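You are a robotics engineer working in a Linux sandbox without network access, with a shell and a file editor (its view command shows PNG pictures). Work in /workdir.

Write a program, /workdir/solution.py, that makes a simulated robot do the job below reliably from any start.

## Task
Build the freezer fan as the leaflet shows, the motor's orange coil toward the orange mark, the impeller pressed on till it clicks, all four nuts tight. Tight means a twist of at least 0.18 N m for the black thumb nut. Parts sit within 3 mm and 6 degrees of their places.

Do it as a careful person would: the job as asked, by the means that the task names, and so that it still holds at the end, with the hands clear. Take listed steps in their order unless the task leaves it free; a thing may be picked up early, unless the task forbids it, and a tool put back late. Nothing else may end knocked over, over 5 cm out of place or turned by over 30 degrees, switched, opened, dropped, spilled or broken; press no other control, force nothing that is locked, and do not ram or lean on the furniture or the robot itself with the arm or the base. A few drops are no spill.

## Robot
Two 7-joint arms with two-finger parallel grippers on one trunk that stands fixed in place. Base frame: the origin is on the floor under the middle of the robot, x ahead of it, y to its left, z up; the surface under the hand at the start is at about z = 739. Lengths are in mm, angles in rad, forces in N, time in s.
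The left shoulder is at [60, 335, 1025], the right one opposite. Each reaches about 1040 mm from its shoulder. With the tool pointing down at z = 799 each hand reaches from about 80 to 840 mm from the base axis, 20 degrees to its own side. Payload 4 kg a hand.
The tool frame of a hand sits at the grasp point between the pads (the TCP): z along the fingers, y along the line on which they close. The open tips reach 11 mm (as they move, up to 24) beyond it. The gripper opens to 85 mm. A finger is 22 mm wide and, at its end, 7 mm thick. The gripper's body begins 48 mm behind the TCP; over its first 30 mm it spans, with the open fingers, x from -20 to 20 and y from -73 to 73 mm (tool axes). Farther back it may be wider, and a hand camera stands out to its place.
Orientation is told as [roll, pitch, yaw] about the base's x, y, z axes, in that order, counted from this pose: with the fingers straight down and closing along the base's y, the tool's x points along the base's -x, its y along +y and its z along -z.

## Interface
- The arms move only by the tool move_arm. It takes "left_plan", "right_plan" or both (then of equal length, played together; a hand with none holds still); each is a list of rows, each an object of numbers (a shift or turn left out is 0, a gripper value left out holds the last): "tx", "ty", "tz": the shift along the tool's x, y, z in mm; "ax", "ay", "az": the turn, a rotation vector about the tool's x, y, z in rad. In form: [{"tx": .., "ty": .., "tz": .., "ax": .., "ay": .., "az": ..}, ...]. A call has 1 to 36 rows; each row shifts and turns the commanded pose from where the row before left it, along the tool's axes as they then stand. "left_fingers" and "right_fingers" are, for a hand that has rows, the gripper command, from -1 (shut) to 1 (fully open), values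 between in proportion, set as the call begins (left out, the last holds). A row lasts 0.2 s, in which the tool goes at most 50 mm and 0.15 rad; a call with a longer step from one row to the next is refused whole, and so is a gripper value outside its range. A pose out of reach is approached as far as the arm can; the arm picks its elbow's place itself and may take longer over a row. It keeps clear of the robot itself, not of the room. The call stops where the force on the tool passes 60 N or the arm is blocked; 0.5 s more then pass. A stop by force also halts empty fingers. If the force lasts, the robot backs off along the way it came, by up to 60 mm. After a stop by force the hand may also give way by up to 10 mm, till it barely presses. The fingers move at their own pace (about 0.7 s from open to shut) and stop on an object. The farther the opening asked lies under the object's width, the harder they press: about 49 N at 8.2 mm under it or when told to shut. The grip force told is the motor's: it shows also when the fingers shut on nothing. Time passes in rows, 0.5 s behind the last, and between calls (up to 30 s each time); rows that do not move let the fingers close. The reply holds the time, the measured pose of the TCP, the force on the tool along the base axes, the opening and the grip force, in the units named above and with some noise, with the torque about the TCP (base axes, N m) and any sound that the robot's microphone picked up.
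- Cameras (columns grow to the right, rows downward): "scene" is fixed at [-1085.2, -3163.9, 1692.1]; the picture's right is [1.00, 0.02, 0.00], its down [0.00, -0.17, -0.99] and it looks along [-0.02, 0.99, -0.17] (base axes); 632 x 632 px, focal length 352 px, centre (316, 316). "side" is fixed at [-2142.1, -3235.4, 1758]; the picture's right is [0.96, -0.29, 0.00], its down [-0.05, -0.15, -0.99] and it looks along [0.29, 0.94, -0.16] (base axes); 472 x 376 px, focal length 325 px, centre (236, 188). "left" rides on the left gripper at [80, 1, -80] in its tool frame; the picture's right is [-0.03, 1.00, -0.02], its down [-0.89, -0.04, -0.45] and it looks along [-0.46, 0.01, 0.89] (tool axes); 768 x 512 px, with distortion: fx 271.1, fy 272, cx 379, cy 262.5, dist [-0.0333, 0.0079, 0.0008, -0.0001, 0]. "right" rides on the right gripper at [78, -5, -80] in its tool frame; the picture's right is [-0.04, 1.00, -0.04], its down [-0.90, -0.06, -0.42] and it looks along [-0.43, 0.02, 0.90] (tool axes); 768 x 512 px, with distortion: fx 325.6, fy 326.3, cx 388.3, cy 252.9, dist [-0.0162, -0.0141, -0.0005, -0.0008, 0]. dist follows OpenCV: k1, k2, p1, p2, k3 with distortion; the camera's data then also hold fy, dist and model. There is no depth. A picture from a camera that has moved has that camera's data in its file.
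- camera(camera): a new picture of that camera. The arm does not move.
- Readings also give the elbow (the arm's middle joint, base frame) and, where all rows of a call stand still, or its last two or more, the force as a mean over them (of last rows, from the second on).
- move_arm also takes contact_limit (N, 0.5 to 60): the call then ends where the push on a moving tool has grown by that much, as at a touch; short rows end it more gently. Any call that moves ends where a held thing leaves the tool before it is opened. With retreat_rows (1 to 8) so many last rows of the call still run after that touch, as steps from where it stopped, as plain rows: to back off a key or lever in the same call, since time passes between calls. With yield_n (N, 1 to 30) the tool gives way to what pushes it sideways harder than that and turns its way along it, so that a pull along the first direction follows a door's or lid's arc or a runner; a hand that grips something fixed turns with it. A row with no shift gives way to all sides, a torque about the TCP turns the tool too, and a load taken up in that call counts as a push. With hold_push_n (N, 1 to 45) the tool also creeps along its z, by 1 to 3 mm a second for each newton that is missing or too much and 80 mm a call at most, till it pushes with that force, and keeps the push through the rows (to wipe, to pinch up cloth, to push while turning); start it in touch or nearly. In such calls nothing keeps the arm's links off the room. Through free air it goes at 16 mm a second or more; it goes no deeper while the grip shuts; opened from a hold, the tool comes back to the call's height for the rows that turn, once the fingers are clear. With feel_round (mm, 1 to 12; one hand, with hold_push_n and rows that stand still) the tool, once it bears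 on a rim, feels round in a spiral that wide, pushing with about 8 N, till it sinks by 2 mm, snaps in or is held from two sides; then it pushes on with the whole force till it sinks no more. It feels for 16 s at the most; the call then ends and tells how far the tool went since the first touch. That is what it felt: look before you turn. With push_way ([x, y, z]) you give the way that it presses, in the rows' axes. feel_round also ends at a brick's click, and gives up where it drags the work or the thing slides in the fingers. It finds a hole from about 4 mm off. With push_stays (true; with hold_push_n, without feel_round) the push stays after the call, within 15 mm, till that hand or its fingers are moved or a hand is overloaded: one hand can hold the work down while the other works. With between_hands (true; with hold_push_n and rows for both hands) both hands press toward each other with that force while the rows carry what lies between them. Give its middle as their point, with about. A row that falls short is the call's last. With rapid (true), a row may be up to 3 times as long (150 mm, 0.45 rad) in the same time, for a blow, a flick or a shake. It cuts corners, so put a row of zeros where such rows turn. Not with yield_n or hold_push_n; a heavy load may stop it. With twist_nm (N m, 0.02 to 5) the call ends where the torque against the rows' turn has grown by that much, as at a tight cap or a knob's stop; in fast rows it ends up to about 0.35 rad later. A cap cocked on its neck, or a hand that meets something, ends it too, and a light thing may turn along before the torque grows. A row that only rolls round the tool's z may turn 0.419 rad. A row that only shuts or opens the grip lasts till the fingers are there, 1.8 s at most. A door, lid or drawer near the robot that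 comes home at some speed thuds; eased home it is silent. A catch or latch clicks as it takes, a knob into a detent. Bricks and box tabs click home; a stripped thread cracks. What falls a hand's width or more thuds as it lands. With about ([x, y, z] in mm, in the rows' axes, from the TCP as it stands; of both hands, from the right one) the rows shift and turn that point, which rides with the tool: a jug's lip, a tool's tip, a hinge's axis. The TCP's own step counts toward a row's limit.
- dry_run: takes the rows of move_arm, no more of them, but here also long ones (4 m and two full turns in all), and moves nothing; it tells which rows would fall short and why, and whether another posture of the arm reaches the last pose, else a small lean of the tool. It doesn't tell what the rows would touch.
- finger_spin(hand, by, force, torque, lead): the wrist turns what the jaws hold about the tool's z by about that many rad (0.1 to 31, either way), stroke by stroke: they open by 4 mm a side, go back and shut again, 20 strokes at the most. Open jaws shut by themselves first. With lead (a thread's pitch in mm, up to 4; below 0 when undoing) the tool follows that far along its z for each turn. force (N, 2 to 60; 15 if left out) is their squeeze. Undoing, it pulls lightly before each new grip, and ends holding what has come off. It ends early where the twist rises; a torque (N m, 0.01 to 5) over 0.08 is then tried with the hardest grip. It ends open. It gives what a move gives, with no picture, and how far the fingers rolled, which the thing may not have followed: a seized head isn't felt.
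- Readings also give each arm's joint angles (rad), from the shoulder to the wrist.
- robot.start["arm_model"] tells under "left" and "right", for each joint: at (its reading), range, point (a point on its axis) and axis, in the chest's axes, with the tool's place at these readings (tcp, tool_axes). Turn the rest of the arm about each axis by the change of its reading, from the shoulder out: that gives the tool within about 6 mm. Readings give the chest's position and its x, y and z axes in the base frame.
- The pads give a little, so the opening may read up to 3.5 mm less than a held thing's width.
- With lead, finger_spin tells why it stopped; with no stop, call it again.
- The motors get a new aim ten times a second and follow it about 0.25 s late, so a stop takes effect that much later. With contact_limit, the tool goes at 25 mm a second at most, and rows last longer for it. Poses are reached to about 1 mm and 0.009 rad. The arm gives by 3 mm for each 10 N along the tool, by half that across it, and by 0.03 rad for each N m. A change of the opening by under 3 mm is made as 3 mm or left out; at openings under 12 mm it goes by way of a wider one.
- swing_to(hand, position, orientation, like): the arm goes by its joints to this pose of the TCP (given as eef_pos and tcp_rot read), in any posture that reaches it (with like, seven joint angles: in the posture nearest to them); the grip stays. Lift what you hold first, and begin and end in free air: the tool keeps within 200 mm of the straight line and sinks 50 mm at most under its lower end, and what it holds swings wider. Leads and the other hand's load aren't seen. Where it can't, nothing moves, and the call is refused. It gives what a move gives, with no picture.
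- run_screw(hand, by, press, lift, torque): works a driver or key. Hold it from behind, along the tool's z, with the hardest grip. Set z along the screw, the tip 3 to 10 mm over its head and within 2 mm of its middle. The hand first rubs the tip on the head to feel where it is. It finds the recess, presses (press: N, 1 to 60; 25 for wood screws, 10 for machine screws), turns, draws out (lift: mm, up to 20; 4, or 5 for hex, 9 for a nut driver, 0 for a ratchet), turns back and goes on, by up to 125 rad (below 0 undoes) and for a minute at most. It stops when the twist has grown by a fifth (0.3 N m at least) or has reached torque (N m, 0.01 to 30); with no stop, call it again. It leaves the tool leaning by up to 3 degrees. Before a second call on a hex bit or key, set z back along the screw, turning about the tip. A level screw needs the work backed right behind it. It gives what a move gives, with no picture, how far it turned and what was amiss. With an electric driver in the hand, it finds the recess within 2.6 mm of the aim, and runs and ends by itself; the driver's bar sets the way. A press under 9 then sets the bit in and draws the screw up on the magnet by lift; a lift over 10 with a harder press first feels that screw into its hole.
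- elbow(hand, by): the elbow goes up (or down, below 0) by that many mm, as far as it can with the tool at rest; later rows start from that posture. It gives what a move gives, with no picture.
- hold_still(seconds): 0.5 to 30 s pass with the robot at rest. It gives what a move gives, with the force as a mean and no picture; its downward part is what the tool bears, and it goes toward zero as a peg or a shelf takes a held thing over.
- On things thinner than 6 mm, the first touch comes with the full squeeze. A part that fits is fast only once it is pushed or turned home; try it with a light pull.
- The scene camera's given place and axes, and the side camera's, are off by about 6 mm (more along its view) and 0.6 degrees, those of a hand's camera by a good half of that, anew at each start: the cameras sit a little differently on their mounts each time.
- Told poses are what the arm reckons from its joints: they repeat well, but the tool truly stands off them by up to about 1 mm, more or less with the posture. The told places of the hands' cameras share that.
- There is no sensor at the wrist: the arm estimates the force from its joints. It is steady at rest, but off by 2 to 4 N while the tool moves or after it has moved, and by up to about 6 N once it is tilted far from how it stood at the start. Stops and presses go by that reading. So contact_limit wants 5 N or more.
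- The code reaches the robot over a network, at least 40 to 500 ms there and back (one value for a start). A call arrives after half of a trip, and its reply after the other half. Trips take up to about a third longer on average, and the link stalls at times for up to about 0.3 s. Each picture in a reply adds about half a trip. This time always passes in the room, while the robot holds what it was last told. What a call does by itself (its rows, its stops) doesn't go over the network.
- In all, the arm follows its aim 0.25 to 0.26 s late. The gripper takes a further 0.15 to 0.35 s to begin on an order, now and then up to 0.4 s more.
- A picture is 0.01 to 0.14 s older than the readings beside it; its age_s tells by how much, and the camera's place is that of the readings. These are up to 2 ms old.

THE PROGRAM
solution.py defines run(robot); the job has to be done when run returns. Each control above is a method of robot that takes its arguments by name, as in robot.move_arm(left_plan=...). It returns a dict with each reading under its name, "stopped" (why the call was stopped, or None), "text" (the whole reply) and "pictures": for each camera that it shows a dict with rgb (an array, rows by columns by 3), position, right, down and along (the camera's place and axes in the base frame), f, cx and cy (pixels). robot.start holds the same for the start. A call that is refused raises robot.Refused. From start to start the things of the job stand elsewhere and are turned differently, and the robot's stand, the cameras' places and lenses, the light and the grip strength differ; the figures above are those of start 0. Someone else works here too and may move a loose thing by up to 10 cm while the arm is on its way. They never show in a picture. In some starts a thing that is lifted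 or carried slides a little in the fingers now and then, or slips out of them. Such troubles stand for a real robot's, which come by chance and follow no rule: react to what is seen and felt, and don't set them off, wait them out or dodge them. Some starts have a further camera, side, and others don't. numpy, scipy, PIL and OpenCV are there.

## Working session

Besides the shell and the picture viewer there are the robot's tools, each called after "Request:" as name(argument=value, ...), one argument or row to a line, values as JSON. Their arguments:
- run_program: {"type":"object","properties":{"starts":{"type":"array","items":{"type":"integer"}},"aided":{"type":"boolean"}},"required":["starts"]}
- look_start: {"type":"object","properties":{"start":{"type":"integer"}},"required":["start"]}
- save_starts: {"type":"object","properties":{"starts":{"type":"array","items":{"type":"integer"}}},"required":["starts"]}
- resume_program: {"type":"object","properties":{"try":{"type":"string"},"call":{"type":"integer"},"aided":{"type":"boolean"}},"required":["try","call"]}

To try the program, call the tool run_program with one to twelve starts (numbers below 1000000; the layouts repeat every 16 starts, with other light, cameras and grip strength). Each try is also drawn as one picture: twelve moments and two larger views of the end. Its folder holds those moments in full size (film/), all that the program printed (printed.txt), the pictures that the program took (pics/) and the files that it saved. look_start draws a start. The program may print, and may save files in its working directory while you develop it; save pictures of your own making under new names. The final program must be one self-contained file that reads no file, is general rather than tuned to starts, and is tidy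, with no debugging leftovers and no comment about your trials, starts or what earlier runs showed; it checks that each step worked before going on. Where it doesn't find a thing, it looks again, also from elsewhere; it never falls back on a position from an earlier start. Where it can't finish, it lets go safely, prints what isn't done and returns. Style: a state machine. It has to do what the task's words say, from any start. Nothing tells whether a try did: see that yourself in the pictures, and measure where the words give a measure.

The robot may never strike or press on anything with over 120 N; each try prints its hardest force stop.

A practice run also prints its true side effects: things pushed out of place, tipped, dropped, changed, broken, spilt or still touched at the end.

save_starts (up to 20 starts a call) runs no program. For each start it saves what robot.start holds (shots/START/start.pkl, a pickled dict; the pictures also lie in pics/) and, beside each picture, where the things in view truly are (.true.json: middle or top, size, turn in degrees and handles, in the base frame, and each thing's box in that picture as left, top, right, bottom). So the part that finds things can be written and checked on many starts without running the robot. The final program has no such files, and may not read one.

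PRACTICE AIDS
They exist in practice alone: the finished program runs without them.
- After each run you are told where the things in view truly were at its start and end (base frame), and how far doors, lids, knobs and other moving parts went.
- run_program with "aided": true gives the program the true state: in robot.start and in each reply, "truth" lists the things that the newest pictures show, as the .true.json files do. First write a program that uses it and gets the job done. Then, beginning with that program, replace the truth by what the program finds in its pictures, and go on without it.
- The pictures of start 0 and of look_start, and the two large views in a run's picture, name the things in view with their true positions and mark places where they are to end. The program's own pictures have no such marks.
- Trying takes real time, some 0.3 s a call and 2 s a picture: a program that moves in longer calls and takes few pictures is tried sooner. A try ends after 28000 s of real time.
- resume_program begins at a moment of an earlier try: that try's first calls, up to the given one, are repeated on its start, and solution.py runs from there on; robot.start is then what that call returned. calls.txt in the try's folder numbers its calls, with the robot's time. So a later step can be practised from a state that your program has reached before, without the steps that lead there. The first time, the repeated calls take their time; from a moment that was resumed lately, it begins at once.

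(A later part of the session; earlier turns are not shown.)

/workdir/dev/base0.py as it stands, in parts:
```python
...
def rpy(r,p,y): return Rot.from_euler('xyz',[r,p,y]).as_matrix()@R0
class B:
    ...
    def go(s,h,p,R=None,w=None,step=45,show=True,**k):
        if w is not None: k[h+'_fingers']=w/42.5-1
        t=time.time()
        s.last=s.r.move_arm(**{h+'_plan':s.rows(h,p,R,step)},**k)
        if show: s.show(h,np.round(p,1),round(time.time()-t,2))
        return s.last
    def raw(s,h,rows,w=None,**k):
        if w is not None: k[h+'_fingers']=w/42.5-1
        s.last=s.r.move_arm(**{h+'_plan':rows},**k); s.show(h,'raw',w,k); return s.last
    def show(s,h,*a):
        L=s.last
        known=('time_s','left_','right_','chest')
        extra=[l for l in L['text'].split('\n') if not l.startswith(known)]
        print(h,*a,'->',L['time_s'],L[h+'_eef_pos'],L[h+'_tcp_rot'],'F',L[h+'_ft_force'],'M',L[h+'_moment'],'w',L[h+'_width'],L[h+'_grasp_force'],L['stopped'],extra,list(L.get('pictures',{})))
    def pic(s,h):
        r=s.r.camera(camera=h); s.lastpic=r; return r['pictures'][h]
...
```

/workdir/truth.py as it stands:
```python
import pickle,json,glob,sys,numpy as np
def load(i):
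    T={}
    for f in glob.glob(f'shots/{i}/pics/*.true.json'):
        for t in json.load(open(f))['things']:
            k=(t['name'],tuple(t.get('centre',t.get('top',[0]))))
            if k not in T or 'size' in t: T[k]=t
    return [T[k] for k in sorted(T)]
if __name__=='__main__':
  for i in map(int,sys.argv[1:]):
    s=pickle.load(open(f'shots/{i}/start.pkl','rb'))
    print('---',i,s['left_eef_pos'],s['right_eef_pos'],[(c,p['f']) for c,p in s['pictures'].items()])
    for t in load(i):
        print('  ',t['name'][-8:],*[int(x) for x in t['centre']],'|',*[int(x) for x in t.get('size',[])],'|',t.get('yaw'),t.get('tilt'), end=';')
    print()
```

```bash
cd /workdir; ls runs/003_start0/pics | grep png | tr '\n' ' '; cut -c1-330 runs/003_start0/printed.txt | head -32 | sed "s/joints allow a turn about the tool's z of//"
cat > dev/mont.py <<'E'
import sys
from PIL import Image, ImageDraw
def mont(files,out,cols=2,rot=False,crop=None,scale=1):
    ims=[]
    for f in files:
        im=Image.open(f).convert('RGB')
        if crop: im=im.crop(crop)
        if rot: im=im.rotate(180)
        if scale!=1: im=im.resize((int(im.width*scale),int(im.height*scale)),Image.LANCZOS)
        ImageDraw.Draw(im).text((3,3),'/'.join(f.split('/')[-3:]),fill=(255,0,255))
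        ims.append(im)
    w=max(i.width for i in ims);h=max(i.height for i in ims)
    W=Image.new('RGB',(w*cols,h*((len(ims)+cols-1)//cols)))
    for k,im in enumerate(ims): W.paste(im,(w*(k%cols),h*(k//cols)))
    W.save(out,quality=92)
if __name__=='__main__':
    import argparse
    a=argparse.ArgumentParser(); a.add_argument('f',nargs='+'); a.add_argument('-o',default='/tmp/m.jpg'); a.add_argument('-c',type=int,default=2); a.add_argument('-r',action='store_true'); a.add_argument('-k'); a.add_argument('-s',type=float,default=1)
    a=a.parse_args(); mont(a.f,a.o,a.c,a.r,tuple(map(int,a.k.split(','))) if a.k else None,a.s)
E
cd runs/003_start0/pics; python3 ../../../dev/mont.py 005_right.png 007_right.png 011_right.png 009_right.png 003_right.png -r
```

```text
000_left.png 000_right.png 000_scene.png 000_side.png 003_right.png 006_right.png 009_right.png 011_right.png 014_right.png 016_right.png 019_right.png 021_right.png 026_right.png 031_right.png 036_right.png 041_right.png 046_right.png 052_left.png 057_left.png 062_left.png 066_left.png 072_left.png ['Refused', 'start']
left [ 440  330 1060] 1.3 -> 2.5 [440.1, 329.4, 1060.6] [0.0, 0.002, -0.002] F [0.2, 0.4, -0.2] M [-0.11, -0.13, 0.01] w 85.1 0.0 None ["left : [0.0, -6.283]"] []
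dict_keys([]) None
right [ 645.5 -116.4 1048.5] 1.33 -> 4.9 [645.1, -116.7, 1047.8] [-0.002, -0.897, -0.002] F [-2.2, -1.4, 0.1] M [0.0, -0.33, 0.23] w 85.1 0.0 None ["right : [6.283, -1.571]"] []
right [ 829.9  -31.7 1027.7] 1.54 -> 8.0 [830.4, -30.2, 1030.1] [0.0, -0.901, 0.0] F [-1.0, -0.7, -1.2] M [-0.01, -0.37, 0.13] w 85.1 0.0 None ["right : [6.283, -1.047]"] []
right [ 829.9 -181.7 1027.7] 1.13 -> 10.3 [830.1, -182.1, 1028.0] [0.004, -0.902, 0.0] F [-0.2, -1.3, -0.1] M [0.0, -0.12, 0.23] w 85.1 0.2 None ["right : [6.283, -1.047]"] []
right [ 779.9 -181.7  937.7] 1.06 -> 12.4 [779.5, -182.1, 936.7] [0.005, -0.904, -0.002] F [-1.1, -0.5, 0.2] M [0.02, -0.17, 0.17] w 85.1 0.1 None ["right : [5.585, -3.316]"] []
right [779.9 -31.7 937.7] 1.4 -> 15.4 [780.8, -32.7, 937.1] [-0.007, -0.895, 0.0] F [-0.2, -1.3, -0.2] M [-0.03, -0.11, 0.26] w 85.1 0.2 None ["right : [6.283, -1.571]"] []
dict_keys(['stopped', 'text', 'taken', 'truth', 'pictures']) taken
right [ 625 -153  900] 1.77 -> 19.0 [625.2, -151.6, 900.0] [-0.002, 0.0, 0.007] F [-0.7, -0.7, -0.4] M [0.16, -0.32, -0.06] w 85.1 0.1 None ["right : [6.283, -0.698]"] []
right [ 700 -153  900] 0.79 -> 20.8 [700.0, -153.2, 899.0] [0.002, 0.003, -0.002] F [-0.8, -0.6, -0.8] M [0.08, -0.21, -0.03] w 85.1 0.2 None ["right : [6.109, -0.524]"] []
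right [ 560 -153  900] 1.35 -> 23.7 [561.1, -153.1, 900.2] [0.0, -0.002, -0.002] F [-0.3, -0.2, -1.0] M [0.03, -0.06, 0.06] w 85.1 0.0 None ["right : [6.283, -1.047]"] []
right [ 561.1 -153.1  900.2] 1.05 -> 26.0 [560.4, -153.8, 900.1] [0.0, -0.002, -0.002] F [0.0, -0.7, -0.8] M [0.08, -0.09, -0.11] w 85.1 0.1 None ["right : [6.283, -1.047]"] []
right [ 495.  -359.   900.1] 1.23 -> 27.9 [494.9, -359.8, 899.5] [0.003, -0.004, 0.0] F [-0.2, -0.5, -0.4] M [0.19, 0.01, -0.02] w 85.1 0.1 None ["right : [6.283, -0.873]"] []
right [ 495 -359  810] 0.72 -> 29.1 [495.1, -358.2, 810.4] [0.0, 0.005, 0.007] F [0.0, 1.0, 0.2] M [-0.2, -0.04, -0.01] w 85.1 0.1 None ["right : [6.283, -0.873]"] []
right [ 495.1 -358.2  830. ] 0.73 -> 30.7 [495.4, -358.8, 830.2] [0.0, 0.002, -0.004] F [0.5, 0.6, -0.8] M [-0.12, 0.04, -0.13] w 85.1 0.1 None ["right : [6.283, -0.873]"] []
right [ 485.  -444.   830.2] 0.85 -> 32.1 [484.5, -444.1, 829.7] [0.0, -0.003, -0.002] F [0.8, 0.8, -1.3] M [-0.04, 0.07, -0.1] w 85.1 0.1 None ["right : [6.283, -0.698]"] []
right [ 485 -444  790] 0.75 -> 33.1 [485.6, -443.3, 790.6] [-0.005, 0.002, -0.002] F [0.0, 0.4, 0.3] M [-0.07, 0.02, 0.03] w 85.1 0.1 None ["right : [6.283, -0.698]"] []
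right [ 485.6 -443.3  830. ] 0.79 -> 34.7 [485.1, -443.9, 830.8] [0.002, -0.003, 0.009] F [0.1, 0.6, -0.8] M [-0.12, -0.02, -0.12] w 85.1 0.1 None ["right : [6.283, -0.698]"] []
right [ 680.  -390.   830.8] 1.37 -> 37.3 [680.1, -392.1, 830.8] [0.002, 0.0, 0.0] F [0.9, -0.3, -0.6] M [-0.07, 0.16, -0.11] w 85.1 0.1 None ["right : [6.283, -0.349]"] []
right [ 680 -390  790] 1.1 -> 39.1 [681.0, -389.4, 789.4] [0.002, 0.0, -0.008] F [0.1, -0.2, 0.0] M [-0.01, 0.02, -0.05] w 85.1 0.2 None ["right : [6.283, -0.349]"] []
right [ 681.  -389.4  830. ] 0.65 -> 40.7 [680.0, -388.7, 829.3] [-0.007, 0.002, 0.0] F [-0.3, 0.4, -0.5] M [-0.06, -0.13, -0.02] w 85.1 0.1 None ["right : [6.283, -0.349]"] []
right [ 676.  -545.   829.3] 0.93 -> 42.4 [676.8, -545.1, 829.1] [0.005, 0.0, 0.005] F [0.6, -0.3, -1.5] M [0.09, 0.15, 0.0] w 85.1 0.0 None ["right : [6.283, 0.0]"] []
right [ 676 -545  800] 0.78 -> 43.6 [676.3, -545.1, 800.5] [0.0, -0.002, -0.007] F [0.1, 0.1, -0.4] M [0.04, -0.09, 0.01] w 85.1 0.1 None ["right : [6.283, 0.0]"] []
right [ 676.3 -545.1  830. ] 0.63 -> 45.1 [676.2, -545.3, 829.8] [0.002, -0.002, 0.003] F [0.2, 0.7, -1.5] M [-0.13, -0.06, 0.03] w 85.1 0.1 None ["right : [6.283, 0.0]"] []
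right [ 740.  -545.   829.8] 1.17 -> 47.4 [709.1, -545.3, 829.1] [-0.003, 0.002, 0.005] F [-0.6, -0.1, -1.3] M [-0.07, -0.11, 0.06] w 85.1 0.1 None ['right hand out of reach, approached as far as the arm can: row 2 (row 2: joint 7 at its end (1 is at the shoulder); short by 31.0 mm and 0.0 rad)', "right joints allow a turn about
right [ 740 -545  800] 0.57 -> 48.4 [710.9, -546.1, 826.0] [-0.003, 0.0, -0.004] F [0.0, -1.4, -0.2] M [0.18, -0.04, 0.01] w 85.1 0.1 None ['right hand out of reach, approached as far as the arm can: row 1 (row 1: joint 7 at its end (1 is at the shoulder); short by 39.0 mm and 0.0 rad)', "right joints allow a turn about the tool
right [ 600 -500  950] 1.01 -> 50.6 [599.3, -499.7, 950.1] [-0.007, -0.004, -0.005] F [1.0, -0.5, 0.1] M [0.19, 0.14, -0.1] w 85.1 0.0 None ["right : [6.283, -0.349]"] []
left [ 440.4  329.  1060.4] 0.96 -> 52.4 [440.2, 330.2, 1060.2] [0.0, 0.002, -0.002] F [-0.9, 0.9, -0.7] M [-0.25, -0.35, 0.11] w 85.1 0.0 None ["left : [0.0, -6.283]"] []
left [ 501.    60.  1060.2] 1.24 -> 54.7 [502.3, 59.7, 1060.1] [0.005, -0.004, 0.002] F [-1.2, 1.9, -1.1] M [-0.22, -0.31, 0.03] w 85.1 0.1 None ["left : [1.047, -5.934]"] []
left [501  60 800] 1.32 -> 56.9 [500.6, 58.9, 800.2] [-0.005, 0.0, 0.002] F [-0.5, 1.4, 0.3] M [-0.28, -0.07, 0.15] w 85.1 0.0 None ["left : [1.222, -6.283]"] []
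left [500.6  58.9 860. ] 0.77 -> 58.6 [500.9, 59.0, 860.3] [-0.005, -0.002, 0.002] F [-0.7, 1.6, -0.8] M [-0.19, -0.16, 0.15] w 85.1 0.1 None ["left : [1.222, -6.283]"] []Traceback (most recent call last):
  File "/workdir/runs/003_start0/pics/../../../dev/mont.py", line 19, in <module>
    a=a.parse_args(); mont(a.f,a.o,a.c,a.r,tuple(map(int,a.k.split(','))) if a.k else None,a.s)
                      ~~~~^^^^^^^^^^^^^^^^^^^^^^^^^^^^^^^^^^^^^^^^^^^^^^^^^^^^^^^^^^^^^^^^^^^^^
  File "/workdir/runs/003_start0/pics/../../../dev/mont.py", line 6, in mont
    im=Image.open(f).convert('RGB')
       ~~~~~~~~~~^^^
    fp = builtins.open(filename, "rb")
FileNotFoundError: [Errno 2] No such file or directory: '005_right.png'
```

View /tmp/m.jpg

```text
The path /tmp/m.jpg does not exist. Please provide a valid path.
```

```bash
cd /workdir/runs/003_start0/pics; python3 ../../../dev/mont.py 006_right.png 009_right.png 014_right.png 011_right.png 003_right.png 016_right.png -r
```

```text
(no output)
```

View /tmp/m.jpg

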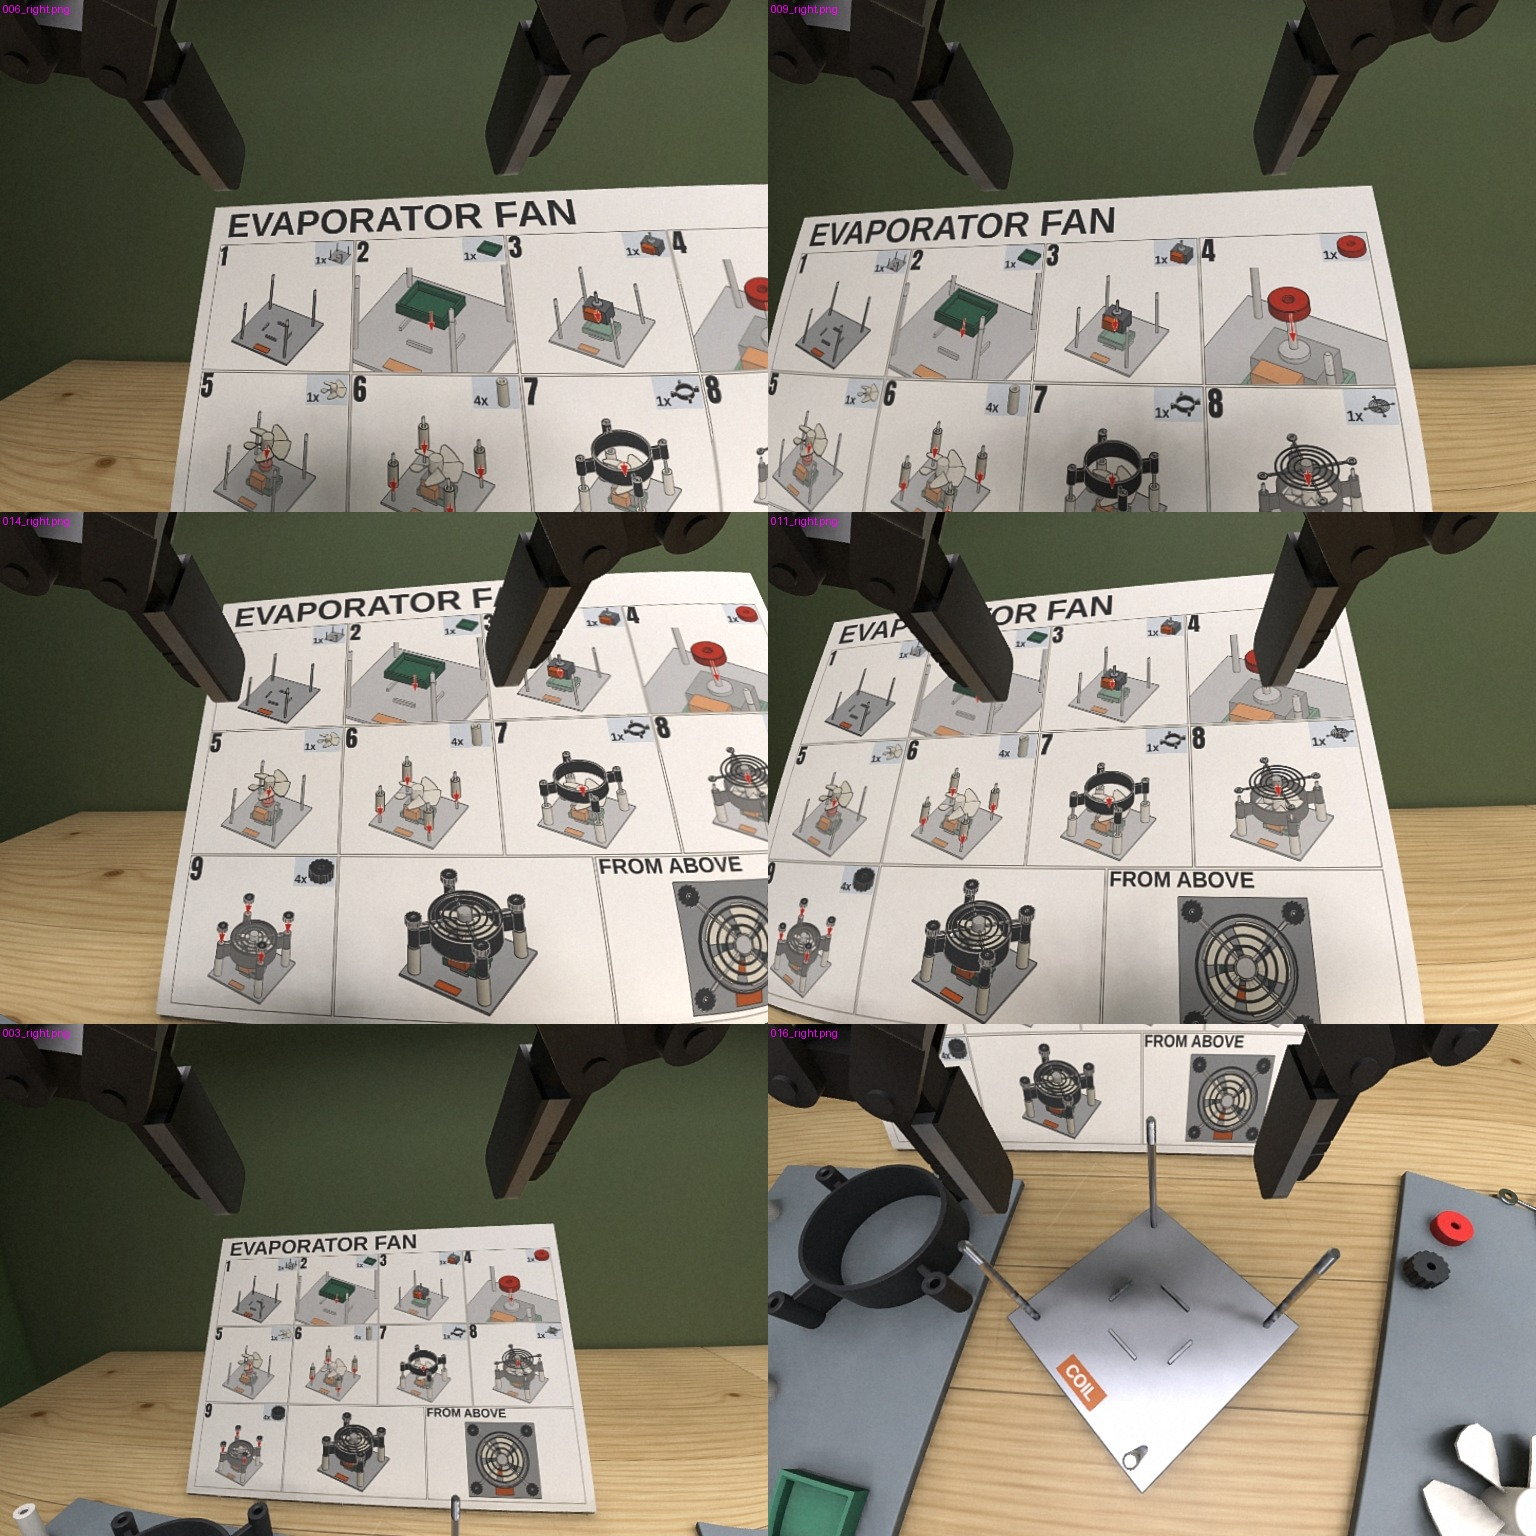

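```bash
cd /workdir/runs/003_start0/pics; python3 ../../../dev/mont.py 026_right.png 031_right.png 036_right.png 041_right.png 052_left.png 057_left.png 062_left.png 072_left.png -r
```

```text
(no output)
```

View /tmp/m.jpg

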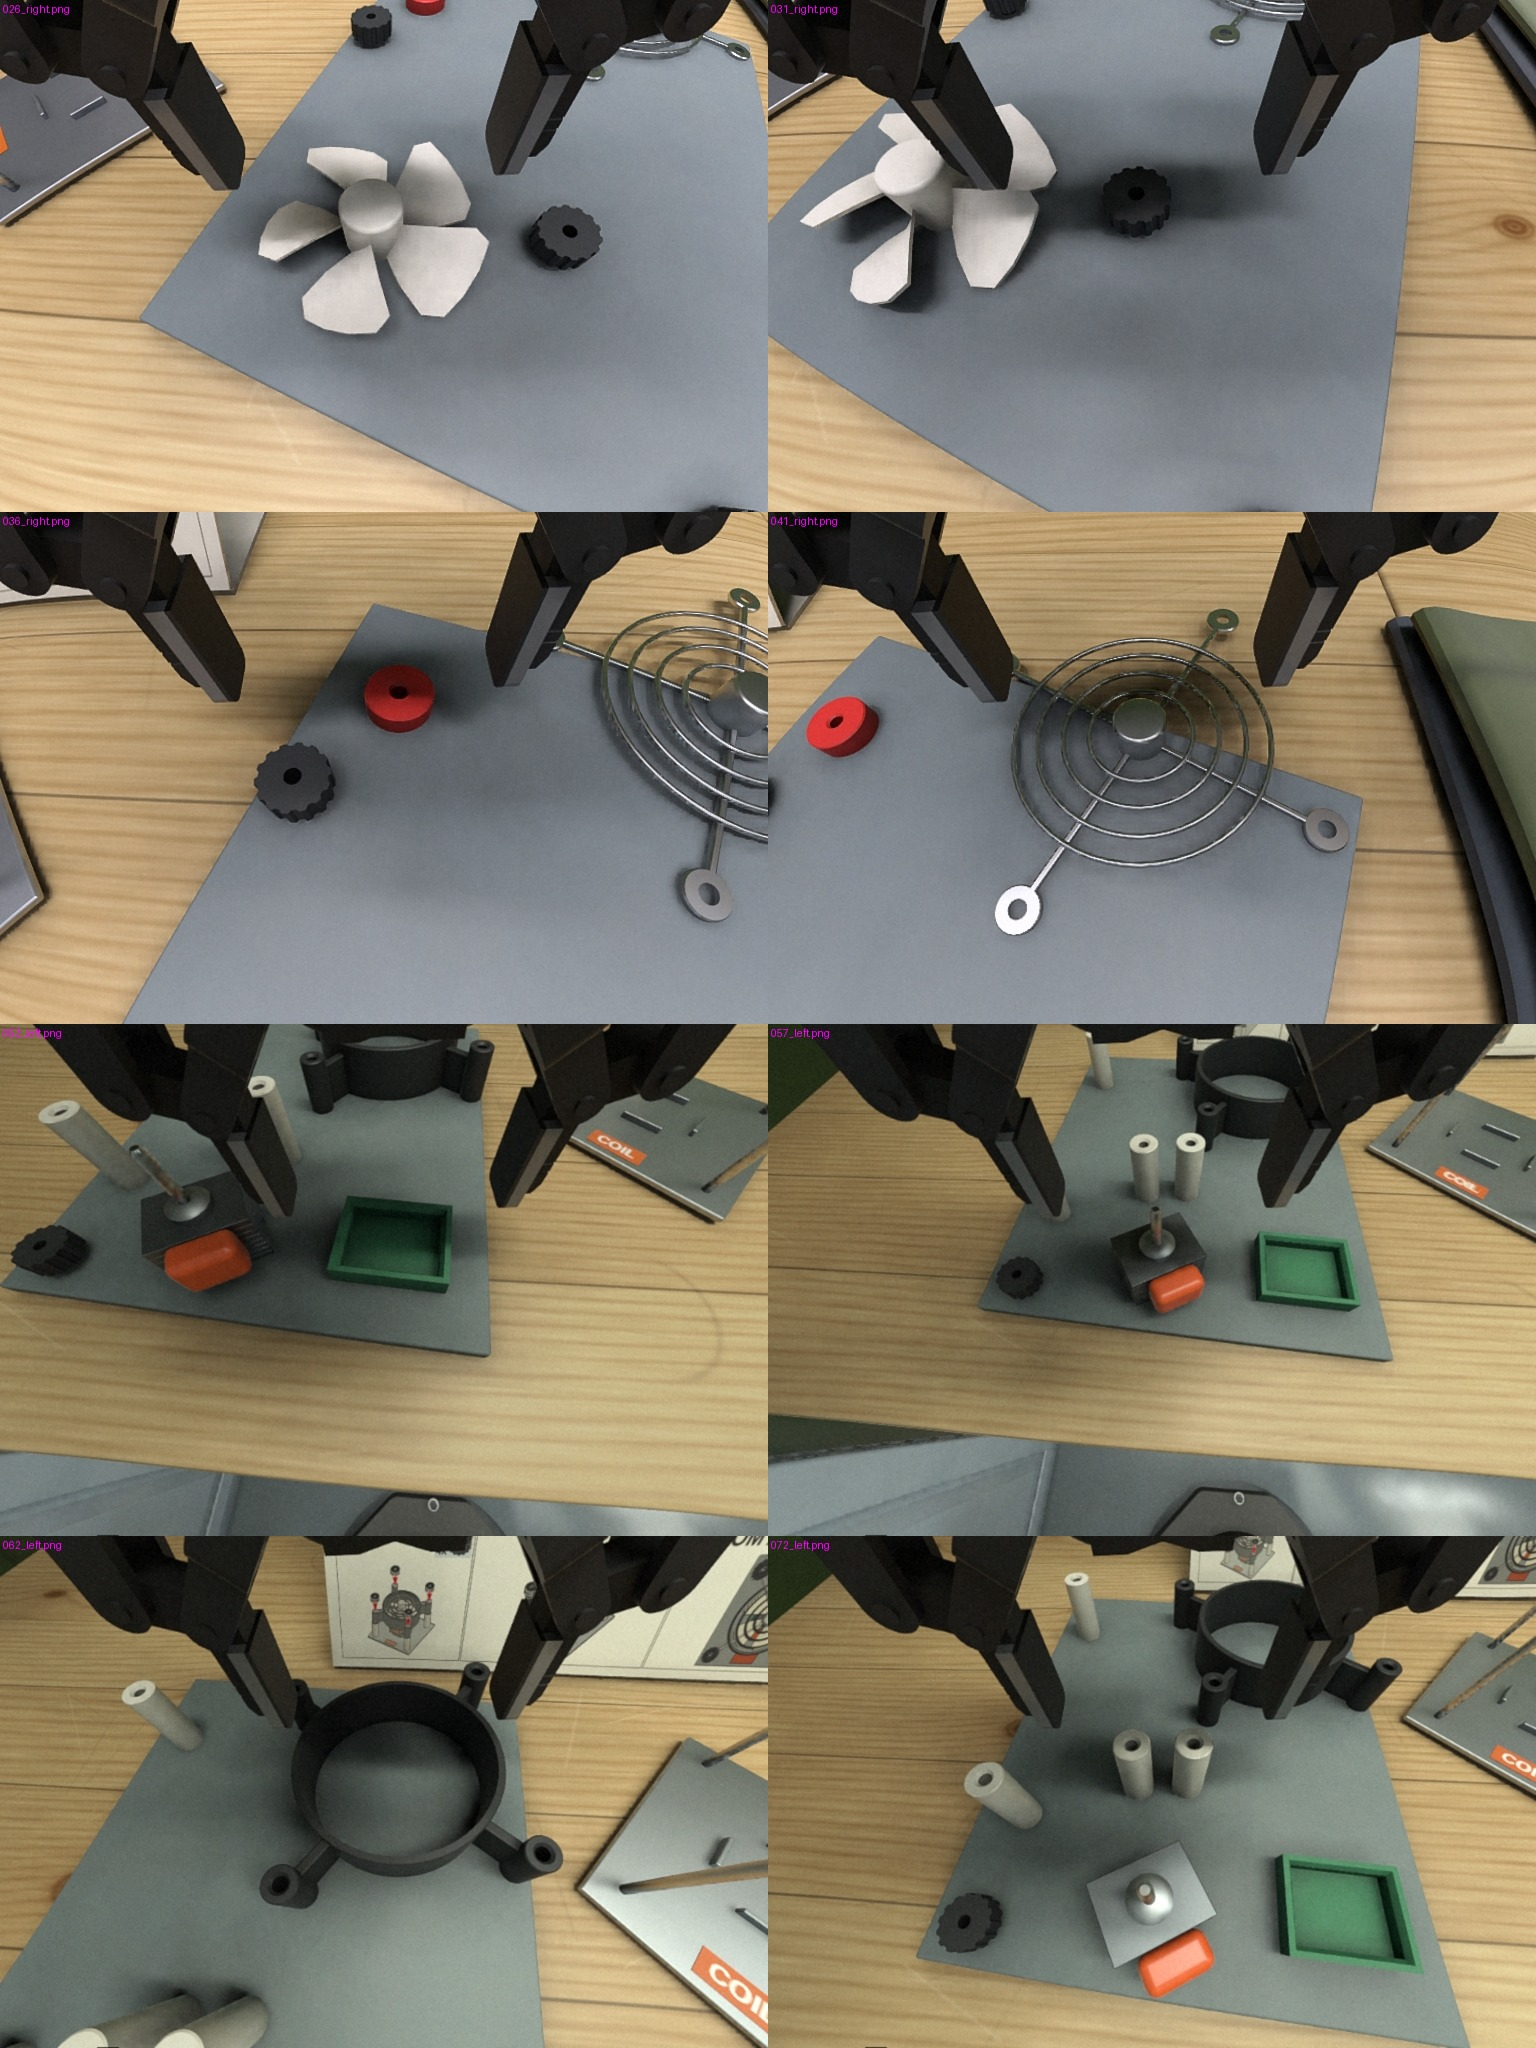

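Request:
save_starts(
  starts=[16,19,20,22,24,31,32,38,100,1006,5000,77777,999999],
)

```text
shots/16: start.pkl, pics/000_scene.true.json, pics/000_right.true.json, pics/000_left.true.json, pics/000_side.true.json
shots/19: start.pkl, pics/000_scene.true.json, pics/000_right.true.json, pics/000_left.true.json, pics/000_side.true.json
shots/20: start.pkl, pics/000_scene.true.json, pics/000_right.true.json, pics/000_left.true.json, pics/000_side.true.json
shots/22: start.pkl, pics/000_scene.true.json, pics/000_right.true.json, pics/000_left.true.json, pics/000_side.true.json
shots/24: start.pkl, pics/000_scene.true.json, pics/000_right.true.json, pics/000_left.true.json, pics/000_side.true.json
shots/31: start.pkl, pics/000_scene.true.json, pics/000_right.true.json, pics/000_left.true.json, pics/000_side.true.json
shots/32: start.pkl, pics/000_scene.true.json, pics/000_right.true.json, pics/000_left.true.json, pics/000_side.true.json
shots/38: start.pkl, pics/000_scene.true.json, pics/000_right.true.json, pics/000_left.true.json, pics/000_side.true.json
shots/100: start.pkl, pics/000_scene.true.json, pics/000_right.true.json, pics/000_left.true.json, pics/000_side.true.json
shots/1006: start.pkl, pics/000_scene.true.json, pics/000_right.true.json, pics/000_left.true.json, pics/000_side.true.json
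shots/5000: start.pkl, pics/000_scene.true.json, pics/000_right.true.json, pics/000_left.true.json, pics/000_side.true.json
shots/77777: start.pkl, pics/000_scene.true.json, pics/000_right.true.json, pics/000_left.true.json, pics/000_side.true.json
shots/999999: start.pkl, pics/000_scene.true.json, pics/000_right.true.json, pics/000_left.true.json, pics/000_side.true.json
```

```bash
cd /workdir; python3 truth.py 0 16 32 6 22 1006 20 100 31 999999| sed 's/|[^|]*|//g'
```

```text
--- 0 [440.1, 130.8, 1066.7] [417.8, -191.8, 1079.9] [('scene', 352.1), ('right', 325.6), ('left', 271.1), ('side', 325.0)]
   humb nut 366 -476 755  -97.0 0;   humb nut 485 -444 755  -25.0 0;   humb nut 502 250 755  -61.0 0;   humb nut 652 -361 755  131.0 0;   rip ring 690 -402 753  125.0 0;   se plate 625 -153 795  -139.0 0;   an guard 676 -545 756  -169.0 0;   impeller 495 -359 762  -63.0 0;   an motor 501 153 780  -67.0 0;   or board 627 121 744  -100.0 0;   n shroud 701 56 766  -176.0 0;   n spacer 564 235 772  -42.0 0;   n spacer 580 131 772  -92.0 0;   n spacer 581 163 772  97.0 0;   n spacer 746 209 772  178.0 0;    cushion 501 60 755  -100.0 0;
--- 16 [426.8, 172.7, 1101.5] [420.6, -185.1, 1133.4] [('scene', 422.2), ('right', 246.8), ('left', 230.6), ('side', 281.6)]
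   humb nut 366 -476 755  -97.0 0;   humb nut 485 -444 755  -25.0 0;   humb nut 502 250 755  -61.0 0;   humb nut 652 -361 755  131.0 0;   rst door 205 477 953  None None;   rip ring 690 -402 753  125.0 0;   se plate 625 -153 795  -139.0 0;   an guard 676 -545 756  -169.0 0;   impeller 495 -359 762  -63.0 0;   an motor 501 153 780  -67.0 0;   n shroud 701 56 766  -176.0 0;   n spacer 564 235 772  -42.0 0;   n spacer 580 131 772  -92.0 0;   n spacer 581 163 772  97.0 0;   n spacer 746 209 772  178.0 0;    cushion 501 60 755  -100.0 0;
--- 32 [441.3, 128.6, 1084.9] [412.0, -203.4, 1135.1] [('scene', 422.5), ('right', 290.9), ('left', 285.0), ('side', 253.1)]
   humb nut 366 -476 755  -97.0 0;   humb nut 485 -444 755  -25.0 0;   humb nut 502 250 755  -61.0 0;   humb nut 652 -361 755  131.0 0;   rip ring 690 -402 753  125.0 0;   se plate 625 -153 795  -139.0 0;   an guard 676 -545 756  -169.0 0;   impeller 495 -359 762  -63.0 0;   an motor 501 153 780  -67.0 0;   or board 627 121 744  -100.0 0;   n shroud 701 56 766  -176.0 0;   n spacer 564 235 772  -42.0 0;   n spacer 580 131 772  -92.0 0;   n spacer 581 163 772  97.0 0;   n spacer 746 209 772  178.0 0;    cushion 501 60 755  -100.0 0;
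--- 6 [479.5, 404.0, 1074.8] [447.5, -104.8, 1033.1] [('scene', 432.5), ('right', 241.8), ('left', 255.3), ('side', 203.6)]
   humb nut 563 -319 763  -173.0 0;   humb nut 612 -291 763  60.0 0;   humb nut 672 -355 763  70.0 0;   humb nut 718 -320 763  75.0 0;   rst door 171 552 961  None None;   rip ring 551 363 760  25.0 0;   se plate 736 11 799  61.0 0;   an guard 710 -200 763  9.0 0;   impeller 561 -207 769  100.0 0;   an motor 503 279 787  63.0 0;   n shroud 635 265 773  165.0 0;   n spacer 605 382 779  -145.0 0;   n spacer 688 453 770  -147.0 0;   n spacer 734 432 779  167.0 0;   n spacer 739 341 779  164.0 0;    cushion 501 204 762  -84.0 0;
--- 22 [463.8, 282.2, 1076.5] [451.2, -89.2, 1113.3] [('scene', 432.3), ('right', 285.0), ('left', 271.3), ('side', 229.7)]
   humb nut 563 -319 763  -173.0 0;   humb nut 612 -291 763  60.0 0;   humb nut 672 -355 763  70.0 0;   humb nut 718 -320 763  75.0 0;   rip ring 551 362 760  25.0 0;   se plate 736 11 799  61.0 0;   an guard 710 -200 763  9.0 0;   impeller 560 -207 769  100.0 0;   an motor 503 279 787  63.0 0;   or board 603 296 751  -84.0 0;   n shroud 635 265 773  165.0 0;   n spacer 605 382 779  -145.0 0;   n spacer 689 453 770  -147.0 0;   n spacer 734 432 779  167.0 0;   n spacer 739 341 779  164.0 0;    cushion 501 204 762  -84.0 0;
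--- 1006 [456.4, 294.7, 1063.5] [420.6, -185.0, 1108.7] [('scene', 506.5), ('right', 267.8), ('left', 233.7), ('side', 270.6)]
   humb nut 437 -321 755  99.0 0;   humb nut 500 -334 755  42.0 0;   humb nut 527 -433 755  43.0 0;   humb nut 591 -482 755  123.0 0;   rip ring 669 274 753  -44.0 0;   se plate 707 -83 795  -130.0 0;   an guard 611 -331 756  164.0 0;   impeller 482 -244 762  10.0 0;   an motor 485 219 780  -7.0 0;   or board 611 222 744  -93.0 0;   n shroud 713 114 766  159.0 0;   n spacer 559 259 772  139.0 0;   n spacer 573 342 772  -37.0 0;   n spacer 596 203 772  31.0 0;   n spacer 742 257 772  157.0 0;    cushion 504 144 755  -93.0 0;
--- 20 [407.0, 215.1, 1125.2] [422.7, -181.2, 1083.1] [('scene', 424.7), ('right', 229.4), ('left', 224.2), ('side', 242.3)]
   humb nut 509 -397 764  -176.0 0;   humb nut 548 -368 764  -109.0 0;   humb nut 649 -437 764  -78.0 0;   humb nut 753 -464 764  91.0 0;   rst door 223 509 962  None None;   rip ring 579 338 762  63.0 0;   se plate 676 -96 802  -100.0 0;   an guard 727 -280 765  -116.0 0;   impeller 552 -289 771  58.0 0;   an motor 579 229 789  22.0 0;   n shroud 687 119 775  -68.0 0;   n spacer 503 264 781  -14.0 0;   n spacer 681 271 781  129.0 0;   n spacer 778 254 781  122.0 0;   n spacer 831 136 757  87.0 90;    cushion 542 124 764  -91.0 0;
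--- 100 [417.2, 192.7, 1115.5] [431.0, -162.0, 1083.3] [('scene', 440.0), ('right', 270.3), ('left', 310.5), ('side', 309.6)]
   humb nut 509 -397 764  -176.0 0;   humb nut 548 -368 764  -109.0 0;   humb nut 649 -437 764  -78.0 0;   humb nut 753 -464 764  91.0 0;   rst door 223 509 962  None None;   rip ring 579 338 762  63.0 0;   se plate 676 -96 802  -100.0 0;   an guard 727 -280 765  -116.0 0;   impeller 552 -289 771  58.0 0;   an motor 579 229 789  22.0 0;   n shroud 687 119 775  -68.0 0;   n spacer 503 264 781  -14.0 0;   n spacer 681 271 781  129.0 0;   n spacer 778 254 781  122.0 0;   n spacer 837 127 757  -87.0 90;    cushion 542 124 764  -91.0 0;
--- 31 [477.3, 260.4, 1079.9] [436.3, -143.8, 1131.1] [('scene', 401.6), ('right', 193.7), ('left', 268.9), ('side', 262.3)]
   humb nut 427 -394 758  -62.0 0;   humb nut 435 -366 758  61.0 0;   humb nut 501 -425 758  -113.0 0;   humb nut 694 -381 758  -159.0 0;   rip ring 389 430 755  22.0 0;   se plate 584 9 797  134.0 0;   an guard 620 -263 758  14.0 0;   impeller 456 -255 764  68.0 0;   an motor 367 334 783  -160.0 0;   or board 494 311 745  -91.0 0;   n shroud 633 261 768  -176.0 0;   n spacer 437 257 775  -129.0 0;   n spacer 463 141 750  -1.0 90;   n spacer 472 207 775  -73.0 0;   n spacer 529 370 775  -2.0 0;    cushion 434 348 757  -161.0 0;
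--- 999999 [477.0, 261.0, 1082.7] [442.3, -125.3, 1077.9] [('scene', 343.4), ('right', 249.4), ('left', 267.0), ('side', 347.3)]
   humb nut 427 -394 758  -62.0 0;   humb nut 435 -366 758  61.0 0;   humb nut 501 -425 758  -113.0 0;   humb nut 694 -381 758  -159.0 0;   rip ring 389 430 755  22.0 0;   se plate 584 9 797  134.0 0;   an guard 620 -263 758  14.0 0;   impeller 456 -255 764  68.0 0;   an motor 367 334 783  -160.0 0;   or board 494 311 745  -91.0 0;   n shroud 633 261 768  -176.0 0;   n spacer 437 257 775  -129.0 0;   n spacer 449 144 750  -180.0 90;   n spacer 472 207 775  -73.0 0;   n spacer 529 370 775  -2.0 0;    cushion 434 348 757  -161.0 0;
```

```bash
cd /workdir; sed -i "s/extra=\[l for l in L\['text'\].split('\\\\n') if not l.startswith(known)\]/extra=[l for l in L['text'].split('\\\\n') if not l.startswith(known) and 'allow a turn' not in l]/; s/,extra,list(L.get('pictures',{})))/,extra)/" dev/base0.py; grep -n extra dev/base0.py
cat dev/base0.py > solution.py; cat >> solution.py <<'E'
def run(robot):
    b=B(robot)
    h='right'
    b.go('left',[440,330,1060],rpy(0,0,1.0))
    R=rpy(0,0,-1.0)
    b.go(h,[480,-200,900],R)
    for i in range(3): b.raw(h,[{}])
    for i in range(3): b.last=robot.hold_still(seconds=0.5); b.show(h,'still')
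    for d in [0.3]*6+[-0.3]*6+[1,1,-1,-1,3,-3]:
        print(d,end=' ');b.raw(h,[{'tx':d}])
    for d in [0.003]*6+[-0.003]*6:
        print(d,end=' ');b.raw(h,[{'az':d}])
    for d in [0.003]*4+[-0.003]*4:
        print(d,end=' ');b.raw(h,[{'ax':d}])
    for i in range(5): b.go(h,[480,-200,880],R)
    for i in range(5): b.raw(h,[{'tz':5}])
    for w in (85,70,55,40,25,10,0):
        b.go(h,[480,-200,775],R,w=w); b.raw(h,[{}]*4)
        b.raw(h,[{'tz':1}]*36,contact_limit=6)
        b.last=robot.hold_still(seconds=0.5); b.show(h,'still')
    b.go(h,[480,-200,900],R)
    print(robot.dry_run(right_plan=[{'tx':-600}]))
    b.last=robot.swing_to(hand=h,position=[550,-200,950],orientation=[0,0,-2.5]); print(b.last['text'])
    # plate: push at its side
    R=rpy(0,0,np.radians(-139+90))
    c=np.array([625,-153]); u=np.array([np.cos(np.radians(-139)),np.sin(np.radians(-139))])
    b.go(h,[*(c),900],R,w=85)
    v=np.array([-u[1],u[0]])
    p=c+60*u+60*v
    b.go(h,[*p,900],R,w=40); b.go(h,[*p,835],R); b.raw(h,[{}]*5,w=0)
    b.go(h,[p[0]-70,p[1],835],R,step=5)
    b.go(h,[p[0]-70,p[1],838],R,step=1); b.raw(h,[{}]*4)
    b.go(h,[p[0]-70,p[1],845],R,step=1); b.raw(h,[{}]*4)
    b.go(h,[p[0]-70,p[1],835],R,step=1); b.raw(h,[{}]*4)
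    b.raw(h,[{}]*5,w=60)
    b.go(h,[p[0]-70,p[1],950],R); b.pic(h)
E
```

```text
37:        extra=[l for l in L['text'].split('\n') if not l.startswith(known) and 'allow a turn' not in l]
38:        print(h,*a,'->',L['time_s'],L[h+'_eef_pos'],L[h+'_tcp_rot'],'F',L[h+'_ft_force'],'M',L[h+'_moment'],'w',L[h+'_width'],L[h+'_grasp_force'],L['stopped'],extra)
```

Request:
run_program(
  starts=[0],
  aided=true,
)

```text
start 0: the program ran to its end; ended at 163 s after 101 calls; force stops 0; side effects: none; picture: runs/005_start0/film.png
truly, at the start (base frame, mm): fan base plate middle [625.0, -153.0, 795.0], turned -139.0 degrees; motor cushion middle [501.0, 60.0, 755.0], turned -100.0 degrees; fan motor middle [501.0, 153.0, 780.0], turned -67.0 degrees; drip ring middle [690.0, -402.0, 753.0], turned 125.0 degrees; fan shroud middle [701.0, 56.0, 766.0], turned -176.0 degrees; fan guard middle [676.0, -545.0, 756.0], turned -169.0 degrees; fan spacer middle [564.0, 235.0, 772.0], turned -42.0 degrees; fan spacer middle [580.0, 131.0, 772.0], turned -92.0 degrees; fan spacer middle [746.0, 209.0, 772.0], turned 178.0 degrees; fan spacer middle [581.0, 163.0, 772.0], turned 97.0 degrees; fan impeller middle [495.0, -359.0, 762.0], turned -63.0 degrees; black thumb nut middle [485.0, -444.0, 755.0], turned -25.0 degrees; black thumb nut middle [502.0, 250.0, 755.0], turned -61.0 degrees; black thumb nut middle [652.0, -361.0, 755.0], turned 131.0 degrees; black thumb nut middle [366.0, -476.0, 755.0], turned -97.0 degrees; fan motor board middle [627.0, 121.0, 744.0], turned -100.0 degrees
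truly, at the end (base frame, mm): fan base plate middle [583.0, -160.0, 795.0], turned -158.0 degrees; motor cushion middle [501.0, 60.0, 755.0], turned -100.0 degrees; fan motor middle [501.0, 153.0, 780.0], turned -67.0 degrees; drip ring middle [690.0, -402.0, 753.0], turned 125.0 degrees; fan shroud middle [701.0, 56.0, 766.0], turned -176.0 degrees; fan guard middle [676.0, -545.0, 756.0], turned -169.0 degrees; fan spacer middle [564.0, 235.0, 772.0], turned -42.0 degrees; fan spacer middle [580.0, 131.0, 772.0], turned -92.0 degrees; fan spacer middle [746.0, 209.0, 772.0], turned 178.0 degrees; fan spacer middle [581.0, 163.0, 772.0], turned 97.0 degrees; fan impeller middle [495.0, -359.0, 762.0], turned -63.0 degrees; black thumb nut middle [485.0, -444.0, 755.0], turned -25.0 degrees; black thumb nut middle [502.0, 250.0, 755.0], turned -61.0 degrees; black thumb nut middle [652.0, -361.0, 755.0], turned 131.0 degrees; black thumb nut middle [366.0, -476.0, 755.0], turned -97.0 degrees; fan guard board middle [550.0, -444.0, 744.0], turned -115.0 degrees
truly, parts that move: cleaning cupboard first door turns from 0 (shut) to 95 (open) degrees: 0 at the start, 0 to 0 on the way, 0 at the end
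: [-1.2, 1.1, 0.4]
left_moment: [-0.2, -0.27, 0.06]
left_width: 85.1
left_grasp_force: 0.1
left_joint angles: [-0.278, 0.19, -0.33, 1.611, 0.059, 1.347, 2.08]
left_elbow: [132.9, 356.9, 1437.9]
right_eef_pos: [549.7, -199.8, 950.2]
right_tcp_rot: [-0.002, 0.0, -2.501]
right_ft_force: [-0.2, -0.8, -0.9]
right_moment: [0.19, -0.08, -0.05]
right_width: 0.0
right_grasp_force: 35.2
right_joint angles: [0.339, 0.545, 0.133, 1.435, -0.075, 1.168, 0.445]
right_elbow: [267.9, -263.4, 1384.0]
chest position: [0.0, 0.1, 1024.7]
chest axes: [[1.0, 0.0, 0.0], [0.0, 1.0, 0.0], [0.0, 0.0, 1.0]]
right [ 625 -153  900] 2.06 -> 136.4 [625.9, -153.5, 899.5] [-0.003, -0.004, -0.854] F [0.0, -0.1, -0.7] M [-0.08, -0.03, -0.01] w 84.7 0.1 None []
right [ 619.1 -237.6  900. ] 0.93 -> 138.1 [618.6, -237.6, 899.2] [0.002, 0.002, -0.853] F [0.2, 0.1, -0.9] M [-0.14, 0.03, 0.1] w 40.3 0.0 None []
right [ 619.1 -237.6  835. ] 0.68 -> 139.4 [619.2, -237.5, 835.9] [0.002, 0.002, -0.853] F [0.1, -0.1, -0.3] M [0.02, -0.07, 0.05] w 40.7 0.0 None []
right raw 0 {'right_fingers': -1.0} -> 141.8 [618.7, -237.7, 835.7] [0.0, 0.003, -0.853] F [-0.3, -1.0, -0.3] M [-0.01, 0.1, 0.16] w 5.5 47.5 None []
right [ 549.1 -237.6  835. ] 4.63 -> 145.6 [549.9, -236.5, 835.1] [0.003, -0.002, -0.859] F [3.1, 0.5, 1.2] M [0.18, 0.08, -0.21] w 5.5 48.1 None []
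right [ 549.1 -237.6  838. ] 1.82 -> 147.2 [547.7, -237.8, 835.2] [0.002, 0.0, -0.859] F [0.4, 0.6, -4.9] M [0.13, 0.14, -0.09] w 5.5 47.3 None []
right raw None {} -> 148.8 [548.6, -237.9, 835.5] [-0.002, 0.0, -0.855] F [-1.0, -0.3, -4.9] M [0.11, 0.11, 0.09] w 5.5 47.7 None []
right [ 549.1 -237.6  845. ] 2.77 -> 151.7 [549.8, -236.9, 844.3] [-0.016, -0.007, -0.857] F [-0.9, 0.8, -8.8] M [-0.69, 0.16, -0.14] w 5.5 47.9 None []
right raw None {} -> 153.3 [549.7, -237.0, 844.0] [-0.014, -0.007, -0.857] F [-0.8, 0.7, -8.5] M [-0.62, 0.11, -0.16] w 5.5 47.3 None []
right [ 549.1 -237.6  835. ] 2.72 -> 156.2 [548.9, -237.5, 836.5] [0.005, 0.011, -0.859] F [1.0, -0.5, -3.5] M [0.06, 0.44, -0.1] w 5.5 47.9 None []
right raw None {} -> 157.8 [548.9, -237.6, 836.3] [0.005, 0.012, -0.859] F [0.9, 0.3, -3.7] M [0.06, 0.45, -0.06] w 5.5 47.7 None []
right raw 60 {'right_fingers': 0.41176470588235303} -> 160.8 [548.8, -237.5, 836.3] [0.005, 0.014, -0.861] F [0.1, 0.7, -0.5] M [-0.08, 0.02, -0.01] w 59.6 0.1 None []
right [ 549.1 -237.6  950. ] 1.0 -> 162.4 [547.8, -237.5, 952.0] [0.01, -0.007, -0.852] F [-0.4, 0.1, -1.3] M [-0.01, 0.0, 0.02] w 59.6 0.1 None []
```

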